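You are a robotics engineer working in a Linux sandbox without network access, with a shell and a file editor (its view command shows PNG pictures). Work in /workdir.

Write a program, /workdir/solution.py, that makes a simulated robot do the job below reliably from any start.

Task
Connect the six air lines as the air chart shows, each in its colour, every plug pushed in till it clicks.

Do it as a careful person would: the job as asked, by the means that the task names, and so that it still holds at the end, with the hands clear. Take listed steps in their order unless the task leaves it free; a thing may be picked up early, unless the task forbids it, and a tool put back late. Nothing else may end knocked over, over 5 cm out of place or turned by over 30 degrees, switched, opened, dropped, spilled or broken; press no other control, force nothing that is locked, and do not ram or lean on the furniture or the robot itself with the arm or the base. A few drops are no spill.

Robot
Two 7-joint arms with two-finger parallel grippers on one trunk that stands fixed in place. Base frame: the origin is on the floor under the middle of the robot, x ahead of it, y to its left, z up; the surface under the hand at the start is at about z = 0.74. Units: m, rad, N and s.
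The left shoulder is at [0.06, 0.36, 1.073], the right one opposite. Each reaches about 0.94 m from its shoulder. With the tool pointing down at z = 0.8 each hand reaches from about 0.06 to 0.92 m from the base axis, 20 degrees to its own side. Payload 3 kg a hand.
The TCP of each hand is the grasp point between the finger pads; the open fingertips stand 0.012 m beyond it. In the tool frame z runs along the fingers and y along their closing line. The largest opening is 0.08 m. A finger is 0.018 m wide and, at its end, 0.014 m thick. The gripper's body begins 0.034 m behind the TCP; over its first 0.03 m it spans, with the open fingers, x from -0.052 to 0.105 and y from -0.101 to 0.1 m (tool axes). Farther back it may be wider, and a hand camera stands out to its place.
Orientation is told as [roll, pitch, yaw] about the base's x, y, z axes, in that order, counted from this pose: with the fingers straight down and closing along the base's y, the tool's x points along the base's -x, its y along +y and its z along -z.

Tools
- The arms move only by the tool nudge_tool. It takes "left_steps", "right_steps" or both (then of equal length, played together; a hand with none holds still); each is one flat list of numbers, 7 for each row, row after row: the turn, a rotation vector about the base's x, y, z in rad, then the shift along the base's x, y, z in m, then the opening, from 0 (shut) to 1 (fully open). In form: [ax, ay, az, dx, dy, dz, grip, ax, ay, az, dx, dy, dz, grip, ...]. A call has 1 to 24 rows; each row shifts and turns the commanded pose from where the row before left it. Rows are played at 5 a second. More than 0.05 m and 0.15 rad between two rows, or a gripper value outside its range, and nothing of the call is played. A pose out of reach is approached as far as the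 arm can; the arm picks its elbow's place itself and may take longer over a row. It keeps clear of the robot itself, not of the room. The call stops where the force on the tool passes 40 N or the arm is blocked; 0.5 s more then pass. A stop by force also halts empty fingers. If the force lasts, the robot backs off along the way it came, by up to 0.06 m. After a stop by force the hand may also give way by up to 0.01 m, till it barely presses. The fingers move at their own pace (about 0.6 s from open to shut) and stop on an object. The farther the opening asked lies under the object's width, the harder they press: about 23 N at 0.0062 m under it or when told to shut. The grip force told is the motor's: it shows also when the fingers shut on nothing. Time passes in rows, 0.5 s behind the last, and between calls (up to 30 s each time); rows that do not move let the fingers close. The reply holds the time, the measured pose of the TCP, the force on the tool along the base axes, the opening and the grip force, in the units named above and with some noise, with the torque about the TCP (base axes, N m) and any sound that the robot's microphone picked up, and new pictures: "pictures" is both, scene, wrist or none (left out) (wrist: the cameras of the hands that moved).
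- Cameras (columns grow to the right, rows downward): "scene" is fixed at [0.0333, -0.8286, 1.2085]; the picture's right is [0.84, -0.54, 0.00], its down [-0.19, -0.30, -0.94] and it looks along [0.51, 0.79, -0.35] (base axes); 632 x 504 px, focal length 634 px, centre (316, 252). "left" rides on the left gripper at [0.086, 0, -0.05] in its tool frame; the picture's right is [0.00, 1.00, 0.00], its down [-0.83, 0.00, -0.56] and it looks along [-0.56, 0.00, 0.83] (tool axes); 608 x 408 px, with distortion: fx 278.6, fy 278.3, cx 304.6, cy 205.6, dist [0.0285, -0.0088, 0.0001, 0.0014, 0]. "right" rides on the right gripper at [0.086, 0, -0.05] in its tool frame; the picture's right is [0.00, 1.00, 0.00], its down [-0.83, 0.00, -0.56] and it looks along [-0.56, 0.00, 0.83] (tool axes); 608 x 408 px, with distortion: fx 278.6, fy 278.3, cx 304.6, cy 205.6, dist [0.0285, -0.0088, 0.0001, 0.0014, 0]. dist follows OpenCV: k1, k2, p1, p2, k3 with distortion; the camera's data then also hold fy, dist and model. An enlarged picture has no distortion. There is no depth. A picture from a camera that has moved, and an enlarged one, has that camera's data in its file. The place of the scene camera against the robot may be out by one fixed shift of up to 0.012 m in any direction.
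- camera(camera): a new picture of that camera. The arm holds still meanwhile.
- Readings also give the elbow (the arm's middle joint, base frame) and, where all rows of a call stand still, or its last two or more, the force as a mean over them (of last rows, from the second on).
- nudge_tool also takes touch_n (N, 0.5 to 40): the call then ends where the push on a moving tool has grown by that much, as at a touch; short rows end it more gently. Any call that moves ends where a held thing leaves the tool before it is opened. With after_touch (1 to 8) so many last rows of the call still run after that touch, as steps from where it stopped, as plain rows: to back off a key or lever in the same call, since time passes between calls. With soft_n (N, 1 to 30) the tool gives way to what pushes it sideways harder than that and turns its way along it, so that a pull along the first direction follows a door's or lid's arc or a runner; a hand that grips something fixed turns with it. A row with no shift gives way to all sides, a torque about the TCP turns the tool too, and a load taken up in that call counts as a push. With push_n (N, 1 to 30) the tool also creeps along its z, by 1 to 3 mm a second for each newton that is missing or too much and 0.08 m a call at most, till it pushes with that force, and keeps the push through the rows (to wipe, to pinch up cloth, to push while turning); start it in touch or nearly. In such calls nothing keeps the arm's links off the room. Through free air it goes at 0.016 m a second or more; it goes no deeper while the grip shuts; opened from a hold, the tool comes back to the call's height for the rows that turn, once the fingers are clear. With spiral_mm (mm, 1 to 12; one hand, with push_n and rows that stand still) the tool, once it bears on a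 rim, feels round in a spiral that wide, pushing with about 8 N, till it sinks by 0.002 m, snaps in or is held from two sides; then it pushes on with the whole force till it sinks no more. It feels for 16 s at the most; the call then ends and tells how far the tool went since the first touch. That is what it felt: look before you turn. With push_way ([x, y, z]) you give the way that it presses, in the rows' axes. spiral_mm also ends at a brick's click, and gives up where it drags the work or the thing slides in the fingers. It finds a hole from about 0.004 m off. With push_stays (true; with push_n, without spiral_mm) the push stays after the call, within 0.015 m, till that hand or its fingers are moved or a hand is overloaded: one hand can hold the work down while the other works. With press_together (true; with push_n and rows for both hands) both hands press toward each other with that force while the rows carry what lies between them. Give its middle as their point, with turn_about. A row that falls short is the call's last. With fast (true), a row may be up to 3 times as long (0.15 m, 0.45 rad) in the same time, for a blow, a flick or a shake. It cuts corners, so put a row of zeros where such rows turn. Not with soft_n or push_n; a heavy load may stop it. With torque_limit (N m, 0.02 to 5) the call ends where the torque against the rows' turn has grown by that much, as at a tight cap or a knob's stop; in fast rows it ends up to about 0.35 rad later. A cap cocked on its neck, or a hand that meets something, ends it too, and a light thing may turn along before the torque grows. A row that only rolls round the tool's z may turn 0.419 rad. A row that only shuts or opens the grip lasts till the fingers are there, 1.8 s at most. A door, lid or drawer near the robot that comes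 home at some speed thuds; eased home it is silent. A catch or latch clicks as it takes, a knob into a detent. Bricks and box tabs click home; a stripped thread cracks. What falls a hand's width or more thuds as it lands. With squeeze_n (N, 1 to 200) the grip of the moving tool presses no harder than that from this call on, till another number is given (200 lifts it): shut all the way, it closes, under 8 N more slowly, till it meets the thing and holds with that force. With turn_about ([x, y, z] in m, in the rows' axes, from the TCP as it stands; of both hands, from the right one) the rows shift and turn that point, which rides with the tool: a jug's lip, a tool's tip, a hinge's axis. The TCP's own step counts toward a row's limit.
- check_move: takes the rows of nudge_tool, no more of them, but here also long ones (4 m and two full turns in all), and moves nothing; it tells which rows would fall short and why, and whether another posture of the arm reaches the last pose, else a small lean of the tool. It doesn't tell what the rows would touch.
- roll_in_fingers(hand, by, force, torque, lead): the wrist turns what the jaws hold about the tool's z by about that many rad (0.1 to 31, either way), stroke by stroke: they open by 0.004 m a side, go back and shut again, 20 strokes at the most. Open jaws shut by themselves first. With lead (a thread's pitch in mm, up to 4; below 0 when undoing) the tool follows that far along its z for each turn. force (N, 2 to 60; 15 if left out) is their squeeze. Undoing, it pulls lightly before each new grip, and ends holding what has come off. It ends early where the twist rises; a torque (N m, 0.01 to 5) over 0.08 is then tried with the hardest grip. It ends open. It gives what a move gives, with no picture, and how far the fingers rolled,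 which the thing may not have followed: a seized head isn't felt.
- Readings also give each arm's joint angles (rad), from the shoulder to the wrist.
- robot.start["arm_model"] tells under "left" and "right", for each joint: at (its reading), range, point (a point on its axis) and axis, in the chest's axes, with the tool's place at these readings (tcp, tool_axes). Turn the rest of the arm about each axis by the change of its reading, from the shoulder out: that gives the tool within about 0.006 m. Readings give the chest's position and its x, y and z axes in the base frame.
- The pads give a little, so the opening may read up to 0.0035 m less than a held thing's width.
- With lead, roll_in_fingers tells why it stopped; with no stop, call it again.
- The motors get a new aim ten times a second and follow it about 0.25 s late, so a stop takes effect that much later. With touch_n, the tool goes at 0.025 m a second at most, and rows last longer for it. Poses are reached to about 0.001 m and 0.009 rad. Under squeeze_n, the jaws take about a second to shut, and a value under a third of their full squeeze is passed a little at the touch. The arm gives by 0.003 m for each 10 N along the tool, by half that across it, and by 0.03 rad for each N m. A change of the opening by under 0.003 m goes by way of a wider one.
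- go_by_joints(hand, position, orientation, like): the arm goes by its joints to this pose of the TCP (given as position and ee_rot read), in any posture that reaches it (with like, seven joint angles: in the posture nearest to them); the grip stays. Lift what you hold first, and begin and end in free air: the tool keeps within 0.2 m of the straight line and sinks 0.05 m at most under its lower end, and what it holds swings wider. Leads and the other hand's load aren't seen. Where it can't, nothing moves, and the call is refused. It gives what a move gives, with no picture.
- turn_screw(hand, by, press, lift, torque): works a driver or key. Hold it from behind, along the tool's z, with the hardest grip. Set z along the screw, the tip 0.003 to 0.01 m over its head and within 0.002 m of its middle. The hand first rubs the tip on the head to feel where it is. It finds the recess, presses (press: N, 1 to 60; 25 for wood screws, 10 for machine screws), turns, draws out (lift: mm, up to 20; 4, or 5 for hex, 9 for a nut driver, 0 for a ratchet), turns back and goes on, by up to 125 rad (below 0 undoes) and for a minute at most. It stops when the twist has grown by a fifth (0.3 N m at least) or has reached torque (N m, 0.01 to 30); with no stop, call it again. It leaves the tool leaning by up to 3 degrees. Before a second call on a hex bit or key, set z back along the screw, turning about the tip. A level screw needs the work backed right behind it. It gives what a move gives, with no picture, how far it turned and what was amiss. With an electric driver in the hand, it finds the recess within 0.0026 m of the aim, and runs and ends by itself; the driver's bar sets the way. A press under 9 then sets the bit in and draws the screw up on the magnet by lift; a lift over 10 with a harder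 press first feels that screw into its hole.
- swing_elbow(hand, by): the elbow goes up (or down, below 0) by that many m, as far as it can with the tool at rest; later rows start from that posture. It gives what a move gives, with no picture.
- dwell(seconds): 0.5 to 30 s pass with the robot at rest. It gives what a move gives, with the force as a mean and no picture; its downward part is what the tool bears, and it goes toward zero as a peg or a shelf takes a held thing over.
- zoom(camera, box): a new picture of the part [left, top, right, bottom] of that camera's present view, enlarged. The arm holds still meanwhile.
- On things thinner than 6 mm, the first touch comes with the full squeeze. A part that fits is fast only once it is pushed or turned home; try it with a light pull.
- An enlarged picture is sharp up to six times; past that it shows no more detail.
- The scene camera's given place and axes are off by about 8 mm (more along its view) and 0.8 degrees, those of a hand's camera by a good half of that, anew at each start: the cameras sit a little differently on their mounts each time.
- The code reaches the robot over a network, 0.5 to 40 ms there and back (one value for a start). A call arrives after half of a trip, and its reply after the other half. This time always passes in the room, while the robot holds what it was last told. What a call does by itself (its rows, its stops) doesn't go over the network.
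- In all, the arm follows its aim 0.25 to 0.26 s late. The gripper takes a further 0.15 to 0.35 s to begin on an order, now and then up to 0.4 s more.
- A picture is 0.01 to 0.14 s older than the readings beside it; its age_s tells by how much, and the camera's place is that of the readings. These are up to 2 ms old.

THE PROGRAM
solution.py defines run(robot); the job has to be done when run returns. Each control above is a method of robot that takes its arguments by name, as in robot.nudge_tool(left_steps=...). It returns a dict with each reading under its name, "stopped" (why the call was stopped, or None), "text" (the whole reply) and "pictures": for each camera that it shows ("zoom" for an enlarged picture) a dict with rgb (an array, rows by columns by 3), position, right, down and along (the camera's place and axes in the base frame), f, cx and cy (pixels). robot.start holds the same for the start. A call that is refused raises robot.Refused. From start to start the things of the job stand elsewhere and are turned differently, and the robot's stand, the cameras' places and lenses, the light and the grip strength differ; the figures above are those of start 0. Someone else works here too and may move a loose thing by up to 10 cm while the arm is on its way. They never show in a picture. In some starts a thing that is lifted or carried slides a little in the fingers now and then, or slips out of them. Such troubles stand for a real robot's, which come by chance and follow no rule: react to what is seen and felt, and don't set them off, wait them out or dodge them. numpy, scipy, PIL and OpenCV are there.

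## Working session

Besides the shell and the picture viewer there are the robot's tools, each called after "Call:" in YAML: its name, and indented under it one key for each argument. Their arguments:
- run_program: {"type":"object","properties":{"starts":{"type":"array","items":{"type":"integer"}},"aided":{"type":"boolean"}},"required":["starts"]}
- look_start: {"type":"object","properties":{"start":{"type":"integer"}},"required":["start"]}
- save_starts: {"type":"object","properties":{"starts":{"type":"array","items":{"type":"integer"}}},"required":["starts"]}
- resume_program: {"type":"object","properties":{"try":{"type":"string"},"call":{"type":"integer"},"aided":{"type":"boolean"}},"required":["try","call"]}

Start 0 reads:
time_s: 0.0
left_position: [0.472, 0.2297, 1.1344]
left_ee_rot: [0.0, 0.0, 0.0]
left_contact_force: [0.8, 0.1, -0.4]
left_ft_torque: [-0.01, -0.01, 0.0]
left_width: 0.0801
left_gripper_force: 0.0
left_joint angles: [0.143, -0.398, 0.145, 2.316, 0.059, 1.22, 0.255]
left_elbow: [0.0135, 0.3573, 1.3946]
right_position: [0.4996, -0.1862, 1.0314]
right_ee_rot: [0.0, 0.0, 0.0]
right_contact_force: [-0.3, -0.3, 0.0]
right_ft_torque: [0.0, 0.05, -0.02]
right_width: 0.0799
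right_gripper_force: 0.1
right_joint angles: [0.278, -0.176, 0.096, 2.379, 0.021, 0.939, 0.361]
right_elbow: [0.0819, -0.3473, 1.3992]
chest position: [-0.0001, -0.0001, 1.0731]
chest axes: [[1.0, 0.0, 0.0], [0.0, 1.0, 0.0], [0.0, 0.0, 1.0]]
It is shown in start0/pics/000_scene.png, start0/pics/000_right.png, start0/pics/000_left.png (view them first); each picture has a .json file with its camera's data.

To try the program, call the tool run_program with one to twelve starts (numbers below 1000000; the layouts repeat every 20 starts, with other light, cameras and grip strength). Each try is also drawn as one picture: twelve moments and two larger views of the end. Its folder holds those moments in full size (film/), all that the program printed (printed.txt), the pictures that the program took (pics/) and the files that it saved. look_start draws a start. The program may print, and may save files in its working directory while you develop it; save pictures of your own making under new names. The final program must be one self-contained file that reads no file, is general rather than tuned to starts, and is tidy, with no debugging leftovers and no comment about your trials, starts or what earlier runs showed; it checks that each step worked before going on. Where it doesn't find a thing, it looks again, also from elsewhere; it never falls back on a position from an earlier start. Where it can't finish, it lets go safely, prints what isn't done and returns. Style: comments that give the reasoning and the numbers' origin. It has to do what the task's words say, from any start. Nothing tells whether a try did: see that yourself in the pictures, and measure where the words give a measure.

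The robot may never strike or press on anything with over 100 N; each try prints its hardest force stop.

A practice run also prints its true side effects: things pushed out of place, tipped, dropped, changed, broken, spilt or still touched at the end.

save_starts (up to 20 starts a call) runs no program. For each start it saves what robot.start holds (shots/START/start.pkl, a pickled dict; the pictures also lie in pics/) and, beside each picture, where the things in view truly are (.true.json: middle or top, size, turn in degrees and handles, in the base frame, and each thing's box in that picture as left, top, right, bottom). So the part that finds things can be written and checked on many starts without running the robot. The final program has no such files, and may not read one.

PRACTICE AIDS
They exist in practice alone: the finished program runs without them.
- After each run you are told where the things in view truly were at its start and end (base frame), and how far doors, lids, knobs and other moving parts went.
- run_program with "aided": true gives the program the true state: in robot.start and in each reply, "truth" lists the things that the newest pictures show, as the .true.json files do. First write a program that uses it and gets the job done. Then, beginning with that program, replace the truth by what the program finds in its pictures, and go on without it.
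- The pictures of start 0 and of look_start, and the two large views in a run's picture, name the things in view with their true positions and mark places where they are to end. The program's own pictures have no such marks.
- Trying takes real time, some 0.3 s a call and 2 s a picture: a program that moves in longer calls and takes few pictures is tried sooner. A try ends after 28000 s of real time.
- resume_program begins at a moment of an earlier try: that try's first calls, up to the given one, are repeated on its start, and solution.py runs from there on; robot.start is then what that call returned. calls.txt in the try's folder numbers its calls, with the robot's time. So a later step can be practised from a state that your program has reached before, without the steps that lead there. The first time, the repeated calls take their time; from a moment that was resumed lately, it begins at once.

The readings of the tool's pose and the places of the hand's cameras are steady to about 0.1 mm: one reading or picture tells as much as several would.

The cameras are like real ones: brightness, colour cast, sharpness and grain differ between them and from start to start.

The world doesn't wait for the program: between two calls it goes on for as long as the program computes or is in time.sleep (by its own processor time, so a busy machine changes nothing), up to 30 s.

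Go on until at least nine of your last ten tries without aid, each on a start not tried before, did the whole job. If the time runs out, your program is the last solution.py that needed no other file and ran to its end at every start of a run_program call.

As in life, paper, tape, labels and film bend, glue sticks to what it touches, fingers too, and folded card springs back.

```bash
cd /workdir; ls -laR . | head -50; cat start0/pics/*.json; nproc; free -g; python -c "import cv2,scipy,numpy,sys;print(cv2.__version__,scipy.__version__,numpy.__version__,sys.version)"
```

```text
.:
total 16
drwxr-xr-x  4 agent agent 4096 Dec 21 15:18 .
drwxr-xr-x 22 root  root  4096 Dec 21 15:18 ..
drwxr-xr-x  2 agent agent 4096 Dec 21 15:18 pics
drwxr-xr-x  3 agent agent 4096 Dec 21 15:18 start0

./pics:
total 8
drwxr-xr-x 2 agent agent 4096 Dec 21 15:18 .
drwxr-xr-x 4 agent agent 4096 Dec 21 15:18 ..

./start0:
total 12
drwxr-xr-x 3 agent agent 4096 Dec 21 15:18 .
drwxr-xr-x 4 agent agent 4096 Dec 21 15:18 ..
drwxr-xr-x 2 agent agent 4096 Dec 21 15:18 pics

./start0/pics:
total 1104
drwxr-xr-x 2 agent agent   4096 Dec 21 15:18 .
drwxr-xr-x 3 agent agent   4096 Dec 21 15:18 ..
-rw-r--r-- 1 agent agent    268 Jan  1  1970 000_left.json
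-rw-r--r-- 1 agent agent 304927 Jan  1  1970 000_left.png
-rw-r--r-- 1 agent agent    273 Jan  1  1970 000_right.json
-rw-r--r-- 1 agent agent 316279 Jan  1  1970 000_right.png
-rw-r--r-- 1 agent agent    199 Jan  1  1970 000_scene.json
-rw-r--r-- 1 agent agent 481785 Jan  1  1970 000_scene.png
{"position": [0.3862, 0.2302, 1.185], "right": [-0.001, 1.0, 0.0005], "down": [0.8271, 0.0005, 0.562], "along": [0.562, 0.001, -0.8271], "f": 278.6, "cx": 304.6, "cy": 205.6, "fy": 278.3, "dist": [0.0285, -0.0088, 0.0001, 0.0014, 0], "model": "radial", "age_s": 0.052}{"position": [0.413, -0.1867, 1.0814], "right": [-0.0007, 1.0, 0.0005], "down": [0.8273, 0.0003, 0.5619], "along": [0.5619, 0.0008, -0.8273], "f": 278.6, "cx": 304.6, "cy": 205.6, "fy": 278.3, "dist": [0.0285, -0.0088, 0.0001, 0.0014, 0], "model": "radial", "age_s": 0.041}{"position": [0.0333, -0.8286, 1.2085], "right": [0.8412, -0.5408, 0.0], "down": [-0.1914, -0.2977, -0.9353], "along": [0.5058, 0.7867, -0.3539], "f": 634.1, "cx": 316.0, "cy": 252.0, "age_s": 0.054}2
               total        used        free      shared  buff/cache   available
Mem:               3           0           3           0           0           3
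Swap:              0           0           0
4.12.0 1.16.1 2.3.5 3.13.15 (main, Aug  5 2026, 12:25:43) [GCC 15.3.0]
```

View /workdir/start0/pics/000_scene.png

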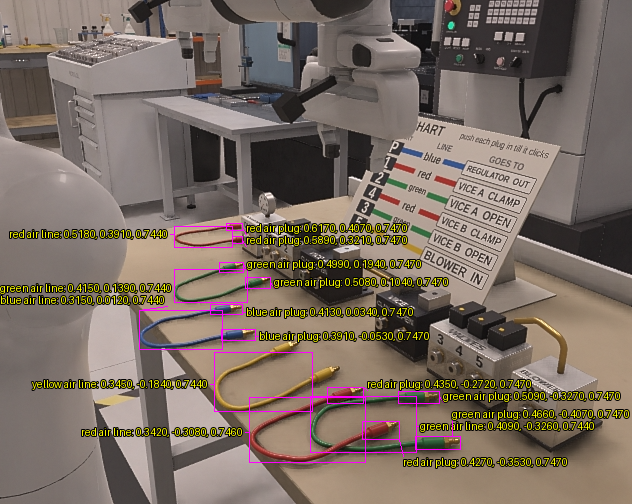

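View /workdir/start0/pics/000_right.png

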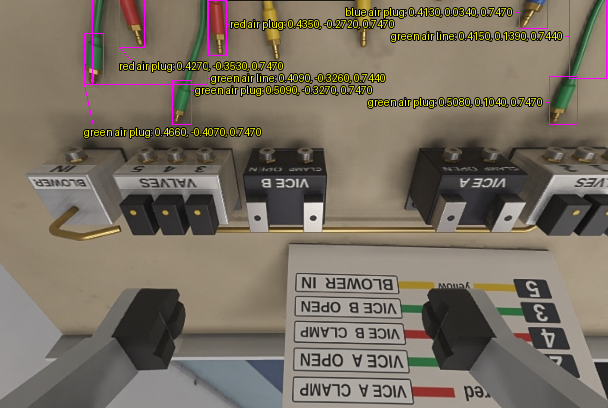

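View /workdir/start0/pics/000_left.png

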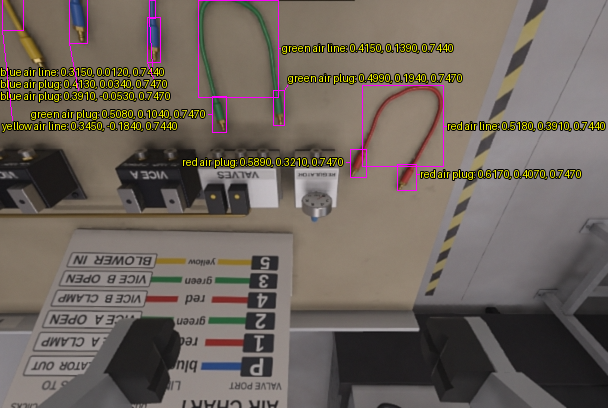

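Call:
save_starts:
  starts: [0,1,2,3,4,5,6,7,8,9,10,11,12,13,14,15,16,17,18,19]

```text
shots/0: start.pkl, pics/000_scene.true.json, pics/000_right.true.json, pics/000_left.true.json
shots/1: start.pkl, pics/000_scene.true.json, pics/000_right.true.json, pics/000_left.true.json
shots/2: start.pkl, pics/000_scene.true.json, pics/000_right.true.json, pics/000_left.true.json
shots/3: start.pkl, pics/000_scene.true.json, pics/000_right.true.json, pics/000_left.true.json
shots/4: start.pkl, pics/000_scene.true.json, pics/000_right.true.json, pics/000_left.true.json
shots/5: start.pkl, pics/000_scene.true.json, pics/000_right.true.json, pics/000_left.true.json
shots/6: start.pkl, pics/000_scene.true.json, pics/000_right.true.json, pics/000_left.true.json
shots/7: start.pkl, pics/000_scene.true.json, pics/000_right.true.json, pics/000_left.true.json
shots/8: start.pkl, pics/000_scene.true.json, pics/000_right.true.json, pics/000_left.true.json
shots/9: start.pkl, pics/000_scene.true.json, pics/000_right.true.json, pics/000_left.true.json
shots/10: start.pkl, pics/000_scene.true.json, pics/000_right.true.json, pics/000_left.true.json
shots/11: start.pkl, pics/000_scene.true.json, pics/000_right.true.json, pics/000_left.true.json
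shots/12: start.pkl, pics/000_scene.true.json, pics/000_right.true.json, pics/000_left.true.json
shots/13: start.pkl, pics/000_scene.true.json, pics/000_right.true.json, pics/000_left.true.json
shots/14: start.pkl, pics/000_scene.true.json, pics/000_right.true.json, pics/000_left.true.json
shots/15: start.pkl, pics/000_scene.true.json, pics/000_right.true.json, pics/000_left.true.json
shots/16: start.pkl, pics/000_scene.true.json, pics/000_right.true.json, pics/000_left.true.json
shots/17: start.pkl, pics/000_scene.true.json, pics/000_right.true.json, pics/000_left.true.json
shots/18: start.pkl, pics/000_scene.true.json, pics/000_right.true.json, pics/000_left.true.json
shots/19: start.pkl, pics/000_scene.true.json, pics/000_right.true.json, pics/000_left.true.json
```

```bash
cd /workdir; ls -R shots/0; for f in shots/0/pics/*.true.json; do echo $f; cat $f; echo; done; python -c "
import pickle
d=pickle.load(open('shots/0/start.pkl','rb'))
for k,v in d.items():
    if k!='pictures': print(k,':',v)
for k,v in d['pictures'].items(): print(k,{a:(b if a!='rgb' else b.shape) for a,b in v.items()})
"
```

```text
shots/0:
pics
start.pkl

shots/0/pics:
000_left.json
000_left.png
000_left.true.json
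000_right.json
000_right.png
000_right.true.json
000_scene.json
000_scene.png
000_scene.true.json
shots/0/pics/000_left.true.json
{"time_s": 0.0, "things": [{"name": "blue air line", "centre": [0.315, 0.012, 0.744], "corners": [[0.388, 0.04, 0.747], [0.282, 0.044, 0.743], [0.27, -0.008, 0.742], [0.367, -0.047, 0.747]], "top_z": 0.747, "box": [149, 0, 155, 18]}, {"name": "blue air plug", "centre": [0.413, 0.034, 0.747], "size": [0.013, 0.013, 0.05], "yaw": -104.0, "tilt": 90, "foot_top_z": [0.74, 0.753], "box": [147, 17, 160, 62]}, {"name": "blue air plug", "centre": [0.391, -0.053, 0.747], "size": [0.013, 0.013, 0.05], "yaw": -104.0, "tilt": 90, "foot_top_z": [0.74, 0.753], "box": [69, -1, 87, 43]}, {"name": "red air line", "centre": [0.518, 0.391, 0.744], "corners": [[0.593, 0.415, 0.747], [0.488, 0.434, 0.743], [0.483, 0.365, 0.743], [0.566, 0.329, 0.747]], "top_z": 0.747, "box": [362, 85, 443, 166]}, {"name": "red air plug", "centre": [0.617, 0.407, 0.747], "size": [0.013, 0.013, 0.05], "yaw": -108.0, "tilt": 90, "foot_top_z": [0.74, 0.753], "box": [397, 164, 416, 190]}, {"name": "red air plug", "centre": [0.589, 0.321, 0.747], "size": [0.013, 0.013, 0.05], "yaw": -107.0, "tilt": 90, "foot_top_z": [0.74, 0.753], "box": [350, 149, 366, 177]}, {"name": "green air line", "centre": [0.415, 0.139, 0.744], "corners": [[0.483, 0.102, 0.747], [0.474, 0.191, 0.747], [0.38, 0.17, 0.743], [0.377, 0.104, 0.743]], "top_z": 0.747, "box": [198, 0, 278, 97]}, {"name": "green air plug", "centre": [0.499, 0.194, 0.747], "size": [0.013, 0.013, 0.05], "yaw": -84.0, "tilt": 90, "foot_top_z": [0.74, 0.753], "box": [273, 90, 284, 125]}, {"name": "green air plug", "centre": [0.508, 0.104, 0.747], "size": [0.013, 0.013, 0.05], "yaw": -84.0, "tilt": 90, "foot_top_z": [0.74, 0.753], "box": [212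, 96, 226, 132]}, {"name": "red air line", "centre": [0.342, -0.308, 0.746], "corners": [[0.41, -0.27, 0.747], [0.297, -0.279, 0.743], [0.313, -0.342, 0.747], [0.402, -0.353, 0.749]], "top_z": 0.749}, {"name": "red air plug", "centre": [0.435, -0.272, 0.747], "size": [0.013, 0.013, 0.05], "yaw": -94.0, "tilt": 90, "foot_top_z": [0.74, 0.754]}, {"name": "red air plug", "centre": [0.427, -0.353, 0.747], "size": [0.013, 0.013, 0.05], "yaw": -90.0, "tilt": 86, "foot_top_z": [0.739, 0.756]}, {"name": "green air line", "centre": [0.409, -0.326, 0.744], "corners": [[0.487, -0.316, 0.747], [0.396, -0.281, 0.743], [0.358, -0.335, 0.743], [0.444, -0.395, 0.747]], "top_z": 0.747}, {"name": "green air plug", "centre": [0.509, -0.327, 0.747], "size": [0.013, 0.013, 0.05], "yaw": -118.0, "tilt": 90, "foot_top_z": [0.74, 0.753]}, {"name": "green air plug", "centre": [0.466, -0.407, 0.747], "size": [0.013, 0.013, 0.05], "yaw": -117.0, "tilt": 90, "foot_top_z": [0.74, 0.753]}, {"name": "yellow air line", "centre": [0.345, -0.184, 0.744], "corners": [[0.414, -0.221, 0.747], [0.403, -0.132, 0.747], [0.309, -0.156, 0.743], [0.308, -0.222, 0.743]], "top_z": 0.747, "box": [2, -1, 23, 30]}]}
shots/0/pics/000_right.true.json
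{"time_s": 0.0, "things": [{"name": "blue air line", "centre": [0.315, 0.012, 0.744], "corners": [[0.388, 0.04, 0.747], [0.282, 0.044, 0.743], [0.27, -0.008, 0.742], [0.367, -0.047, 0.747]], "top_z": 0.747}, {"name": "blue air plug", "centre": [0.413, 0.034, 0.747], "size": [0.013, 0.013, 0.05], "yaw": -104.0, "tilt": 90, "foot_top_z": [0.74, 0.753], "box": [519, -2, 547, 28]}, {"name": "blue air plug", "centre": [0.391, -0.053, 0.747], "size": [0.013, 0.013, 0.05], "yaw": -104.0, "tilt": 90, "foot_top_z": [0.74, 0.753]}, {"name": "red air line", "centre": [0.518, 0.391, 0.744], "corners": [[0.593, 0.415, 0.747], [0.488, 0.434, 0.743], [0.483, 0.365, 0.743], [0.566, 0.329, 0.747]], "top_z": 0.747}, {"name": "red air plug", "centre": [0.617, 0.407, 0.747], "size": [0.013, 0.013, 0.05], "yaw": -108.0, "tilt": 90, "foot_top_z": [0.74, 0.753]}, {"name": "red air plug", "centre": [0.589, 0.321, 0.747], "size": [0.013, 0.013, 0.05], "yaw": -107.0, "tilt": 90, "foot_top_z": [0.74, 0.753]}, {"name": "green air line", "centre": [0.415, 0.139, 0.744], "corners": [[0.483, 0.102, 0.747], [0.474, 0.191, 0.747], [0.38, 0.17, 0.743], [0.377, 0.104, 0.743]], "top_z": 0.747, "box": [569, -2, 606, 78]}, {"name": "green air plug", "centre": [0.499, 0.194, 0.747], "size": [0.013, 0.013, 0.05], "yaw": -84.0, "tilt": 90, "foot_top_z": [0.74, 0.753]}, {"name": "green air plug", "centre": [0.508, 0.104, 0.747], "size": [0.013, 0.013, 0.05], "yaw": -84.0, "tilt": 90, "foot_top_z": [0.74, 0.753], "box": [549, 76, 577, 124]}, {"name": "red air line", "centre": [0.342, -0.308, 0.746], "corners": [[0.41, -0.27, 0.747], [0.297, -0.279, 0.743], [0.313, -0.342, 0.747], [0.402, -0.353, 0.749]], "top_z": 0.749}, {"name": "red air plug", "centre": [0.435, -0.272, 0.747], "size": [0.013, 0.013, 0.05], "yaw":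 -94.0, "tilt": 90, "foot_top_z": [0.74, 0.754], "box": [208, 0, 226, 55]}, {"name": "red air plug", "centre": [0.427, -0.353, 0.747], "size": [0.013, 0.013, 0.05], "yaw": -90.0, "tilt": 86, "foot_top_z": [0.739, 0.756], "box": [119, -1, 144, 47]}, {"name": "green air line", "centre": [0.409, -0.326, 0.744], "corners": [[0.487, -0.316, 0.747], [0.396, -0.281, 0.743], [0.358, -0.335, 0.743], [0.444, -0.395, 0.747]], "top_z": 0.747, "box": [92, -1, 207, 84]}, {"name": "green air plug", "centre": [0.509, -0.327, 0.747], "size": [0.013, 0.013, 0.05], "yaw": -118.0, "tilt": 90, "foot_top_z": [0.74, 0.753], "box": [172, 80, 191, 124]}, {"name": "green air plug", "centre": [0.466, -0.407, 0.747], "size": [0.013, 0.013, 0.05], "yaw": -117.0, "tilt": 90, "foot_top_z": [0.74, 0.753], "box": [84, 33, 103, 84]}, {"name": "yellow air line", "centre": [0.345, -0.184, 0.744], "corners": [[0.414, -0.221, 0.747], [0.403, -0.132, 0.747], [0.309, -0.156, 0.743], [0.308, -0.222, 0.743]], "top_z": 0.747}]}
shots/0/pics/000_scene.true.json
{"time_s": 0.0, "things": [{"name": "blue air line", "centre": [0.315, 0.012, 0.744], "corners": [[0.388, 0.04, 0.747], [0.282, 0.044, 0.743], [0.27, -0.008, 0.742], [0.367, -0.047, 0.747]], "top_z": 0.747, "box": [139, 310, 222, 349]}, {"name": "blue air plug", "centre": [0.413, 0.034, 0.747], "size": [0.013, 0.013, 0.05], "yaw": -104.0, "tilt": 90, "foot_top_z": [0.74, 0.753], "box": [210, 304, 242, 314]}, {"name": "blue air plug", "centre": [0.391, -0.053, 0.747], "size": [0.013, 0.013, 0.05], "yaw": -104.0, "tilt": 90, "foot_top_z": [0.74, 0.753], "box": [221, 329, 255, 340]}, {"name": "red air line", "centre": [0.518, 0.391, 0.744], "corners": [[0.593, 0.415, 0.747], [0.488, 0.434, 0.743], [0.483, 0.365, 0.743], [0.566, 0.329, 0.747]], "top_z": 0.747,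 "box": [174, 226, 232, 247]}, {"name": "red air plug", "centre": [0.617, 0.407, 0.747], "size": [0.013, 0.013, 0.05], "yaw": -108.0, "tilt": 90, "foot_top_z": [0.74, 0.753], "box": [226, 223, 242, 230]}, {"name": "red air plug", "centre": [0.589, 0.321, 0.747], "size": [0.013, 0.013, 0.05], "yaw": -107.0, "tilt": 90, "foot_top_z": [0.74, 0.753], "box": [232, 236, 242, 243]}, {"name": "green air line", "centre": [0.415, 0.139, 0.744], "corners": [[0.483, 0.102, 0.747], [0.474, 0.191, 0.747], [0.38, 0.17, 0.743], [0.377, 0.104, 0.743]], "top_z": 0.747, "box": [174, 269, 247, 302]}, {"name": "green air plug", "centre": [0.499, 0.194, 0.747], "size": [0.013, 0.013, 0.05], "yaw": -84.0, "tilt": 90, "foot_top_z": [0.74, 0.753], "box": [219, 262, 243, 272]}, {"name": "green air plug", "centre": [0.508, 0.104, 0.747], "size": [0.013, 0.013, 0.05], "yaw": -84.0, "tilt": 90, "foot_top_z": [0.74, 0.753], "box": [245, 277, 270, 288]}, {"name": "red air line", "centre": [0.342, -0.308, 0.746], "corners": [[0.41, -0.27, 0.747], [0.297, -0.279, 0.743], [0.313, -0.342, 0.747], [0.402, -0.353, 0.749]], "top_z": 0.749, "box": [249, 397, 365, 462]}, {"name": "red air plug", "centre": [0.435, -0.272, 0.747], "size": [0.013, 0.013, 0.05], "yaw": -94.0, "tilt": 90, "foot_top_z": [0.74, 0.754], "box": [327, 387, 363, 403]}, {"name": "red air plug", "centre": [0.427, -0.353, 0.747], "size": [0.013, 0.013, 0.05], "yaw": -90.0, "tilt": 86, "foot_top_z": [0.739, 0.756], "box": [362, 421, 399, 439]}, {"name": "green air line", "centre": [0.409, -0.326, 0.744], "corners": [[0.487, -0.316, 0.747], [0.396, -0.281, 0.743], [0.358, -0.335, 0.743], [0.444, -0.395, 0.747]], "top_z": 0.747, "box": [310, 396, 416, 452]}, {"name": "green air plug", "centre": [0.509, -0.327, 0.747], "size": [0.013, 0.013, 0.05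], "yaw": -118.0, "tilt": 90, "foot_top_z": [0.74, 0.753], "box": [398, 391, 439, 403]}, {"name": "green air plug", "centre": [0.466, -0.407, 0.747], "size": [0.013, 0.013, 0.05], "yaw": -117.0, "tilt": 90, "foot_top_z": [0.74, 0.753], "box": [415, 436, 460, 449]}, {"name": "yellow air line", "centre": [0.345, -0.184, 0.744], "corners": [[0.414, -0.221, 0.747], [0.403, -0.132, 0.747], [0.309, -0.156, 0.743], [0.308, -0.222, 0.743]], "top_z": 0.747, "box": [214, 352, 312, 411]}]}
stopped : None
text : time_s: 0.0
left_position: [0.472, 0.2297, 1.1344]
left_ee_rot: [0.0, 0.0, 0.0]
left_contact_force: [0.8, 0.1, -0.4]
left_ft_torque: [-0.01, -0.01, 0.0]
left_width: 0.0801
left_gripper_force: 0.0
left_joint angles: [0.143, -0.398, 0.145, 2.316, 0.059, 1.22, 0.255]
left_elbow: [0.0135, 0.3573, 1.3946]
right_position: [0.4996, -0.1862, 1.0314]
right_ee_rot: [0.0, 0.0, 0.0]
right_contact_force: [-0.3, -0.3, 0.0]
right_ft_torque: [0.0, 0.05, -0.02]
right_width: 0.0799
right_gripper_force: 0.1
right_joint angles: [0.278, -0.176, 0.096, 2.379, 0.021, 0.939, 0.361]
right_elbow: [0.0819, -0.3473, 1.3992]
chest position: [-0.0001, -0.0001, 1.0731]
chest axes: [[1.0, 0.0, 0.0], [0.0, 1.0, 0.0], [0.0, 0.0, 1.0]]
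time_s : 0.0
left_position : [0.472, 0.2297, 1.1344]
left_ee_rot : [0.0, 0.0, 0.0]
left_contact_force : [0.8, 0.1, -0.4]
left_ft_torque : [-0.01, -0.01, 0.0]
left_width : 0.0801
left_gripper_force : 0.0
left_joint angles : [0.143, -0.398, 0.145, 2.316, 0.059, 1.22, 0.255]
left_elbow : [0.0135, 0.3573, 1.3946]
right_position : [0.4996, -0.1862, 1.0314]
right_ee_rot : [0.0, 0.0, 0.0]
right_contact_force : [-0.3, -0.3, 0.0]
right_ft_torque : [0.0, 0.05, -0.02]
right_width : 0.0799
right_gripper_force : 0.1
right_joint angles : [0.278, -0.176, 0.096, 2.379, 0.021, 0.939, 0.361]
right_elbow : [0.0819, -0.3473, 1.3992]
chest position : [-0.0001, -0.0001, 1.0731]
chest axes : [[1.0, 0.0, 0.0], [0.0, 1.0, 0.0], [0.0, 0.0, 1.0]]
arm_model : {'left': {'at': [0.14242, -0.39724, 0.14451, 2.3157, 0.05934, 1.21999, 0.25534], 'range': [[-2.86234, 2.86234], [-1.72788, 1.72788], [-2.86234, 2.86234], [0.10472, 3.03687], [-2.86234, 2.86234], [-0.57596, 3.12414], [-3.64774, 2.07694]], 'point': [[0.06, 0.36, 0.0], [0.06, 0.36, 0.0], [-0.061, 0.3773, 0.2914], [0.0118, 0.3549, 0.323], [0.3869, 0.252, 0.2684], [0.3869, 0.252, 0.2684], [0.472, 0.2297, 0.1614]], 'axis': [[0.0, 0.0, -1.0], [0.1419, 0.9899, 0.0], [0.383, -0.0549, -0.9221], [0.2718, 0.9607, 0.0557], [-0.9087, 0.2372, 0.3436], [0.2526, 0.9676, 0.0], [0.0, 0.0, 1.0]], 'slides': [False, False, False, False, False, False, False], 'tcp': [0.472, 0.2297, 0.0614], 'tool_axes': [[-1.0, 0.0, 0.0], [0.0, 1.0, 0.0], [0.0, 0.0, -1.0]]}, 'right': {'at': [0.27821, -0.17645, 0.09634, 2.37836, 0.02094, 0.93881, 0.36059], 'range': [[-2.86234, 2.86234], [-1.72788, 1.72788], [-2.86234, 2.86234], [0.10472, 3.03687], [-2.86234, 2.86234], [-0.57596, 3.12414], [-3.64774, 2.07694]], 'point': [[0.06, -0.36, 0.0], [0.06, -0.36, 0.0], [0.0066, -0.3752, 0.3111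], [0.0822, -0.3454, 0.3255], [0.4171, -0.2173, 0.1653], [0.4171, -0.2173, 0.1653], [0.4995, -0.1862, 0.0583]], 'axis': [[0.0, 0.0, 1.0], [-0.2746, 0.9616, 0.0], [-0.1688, -0.0482, 0.9845], [-0.3643, 0.9311, -0.0169], [0.7551, 0.2847, -0.5906], [-0.3528, 0.9357, 0.0], [0.0001, 0.0, -1.0]], 'slides': [False, False, False, False, False, False, False], 'tcp': [0.4995, -0.1862, -0.0417], 'tool_axes': [[-1.0, 0.0, -0.0001], [0.0, 1.0, 0.0], [0.0001, 0.0, -1.0]]}}
scene {'position': array([ 0.0333, -0.8286,  1.2085]), 'right': array([ 0.8412, -0.5408,  0.    ]), 'down': array([-0.1914, -0.2977, -0.9353]), 'along': array([ 0.5058,  0.7867, -0.3539]), 'f': 634.1, 'cx': 316.0, 'cy': 252.0, 'age_s': 0.054, 'rgb': (504, 632, 3)}
right {'position': array([ 0.413 , -0.1867,  1.0814]), 'right': array([-7.e-04,  1.e+00,  5.e-04]), 'down': array([8.273e-01, 3.000e-04, 5.619e-01]), 'along': array([ 5.619e-01,  8.000e-04, -8.273e-01]), 'f': 278.6, 'cx': 304.6, 'cy': 205.6, 'fy': 278.3, 'dist': array([ 0.0285, -0.0088,  0.0001,  0.0014,  0.    ]), 'model': 'radial', 'age_s': 0.041, 'rgb': (408, 608, 3)}
left {'position': array([0.3862, 0.2302, 1.185 ]), 'right': array([-1.e-03,  1.e+00,  5.e-04]), 'down': array([8.271e-01, 5.000e-04, 5.620e-01]), 'along': array([ 0.562 ,  0.001 , -0.8271]), 'f': 278.6, 'cx': 304.6, 'cy': 205.6, 'fy': 278.3, 'dist': array([ 0.0285, -0.0088,  0.0001,  0.0014,  0.    ]), 'model': 'radial', 'age_s': 0.052, 'rgb': (408, 608, 3)}
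```

```bash
cd /workdir; mkdir -p v; python -c "
import cv2,numpy as np
for g in range(4):
    ims=[]
    for s in range(g*6,min(20,g*6+6)):
        im=cv2.imread(f'shots/{s}/pics/000_scene.png'); cv2.putText(im,str(s),(10,30),0,1,(0,255,255),2); ims.append(cv2.resize(im,(632,504)))
    while len(ims)<6: ims.append(np.zeros_like(ims[0]))
    cv2.imwrite(f'v/scene{g}.png',np.vstack([np.hstack(ims[:3]),np.hstack(ims[3:])]))
"
```

```text
(no output)
```

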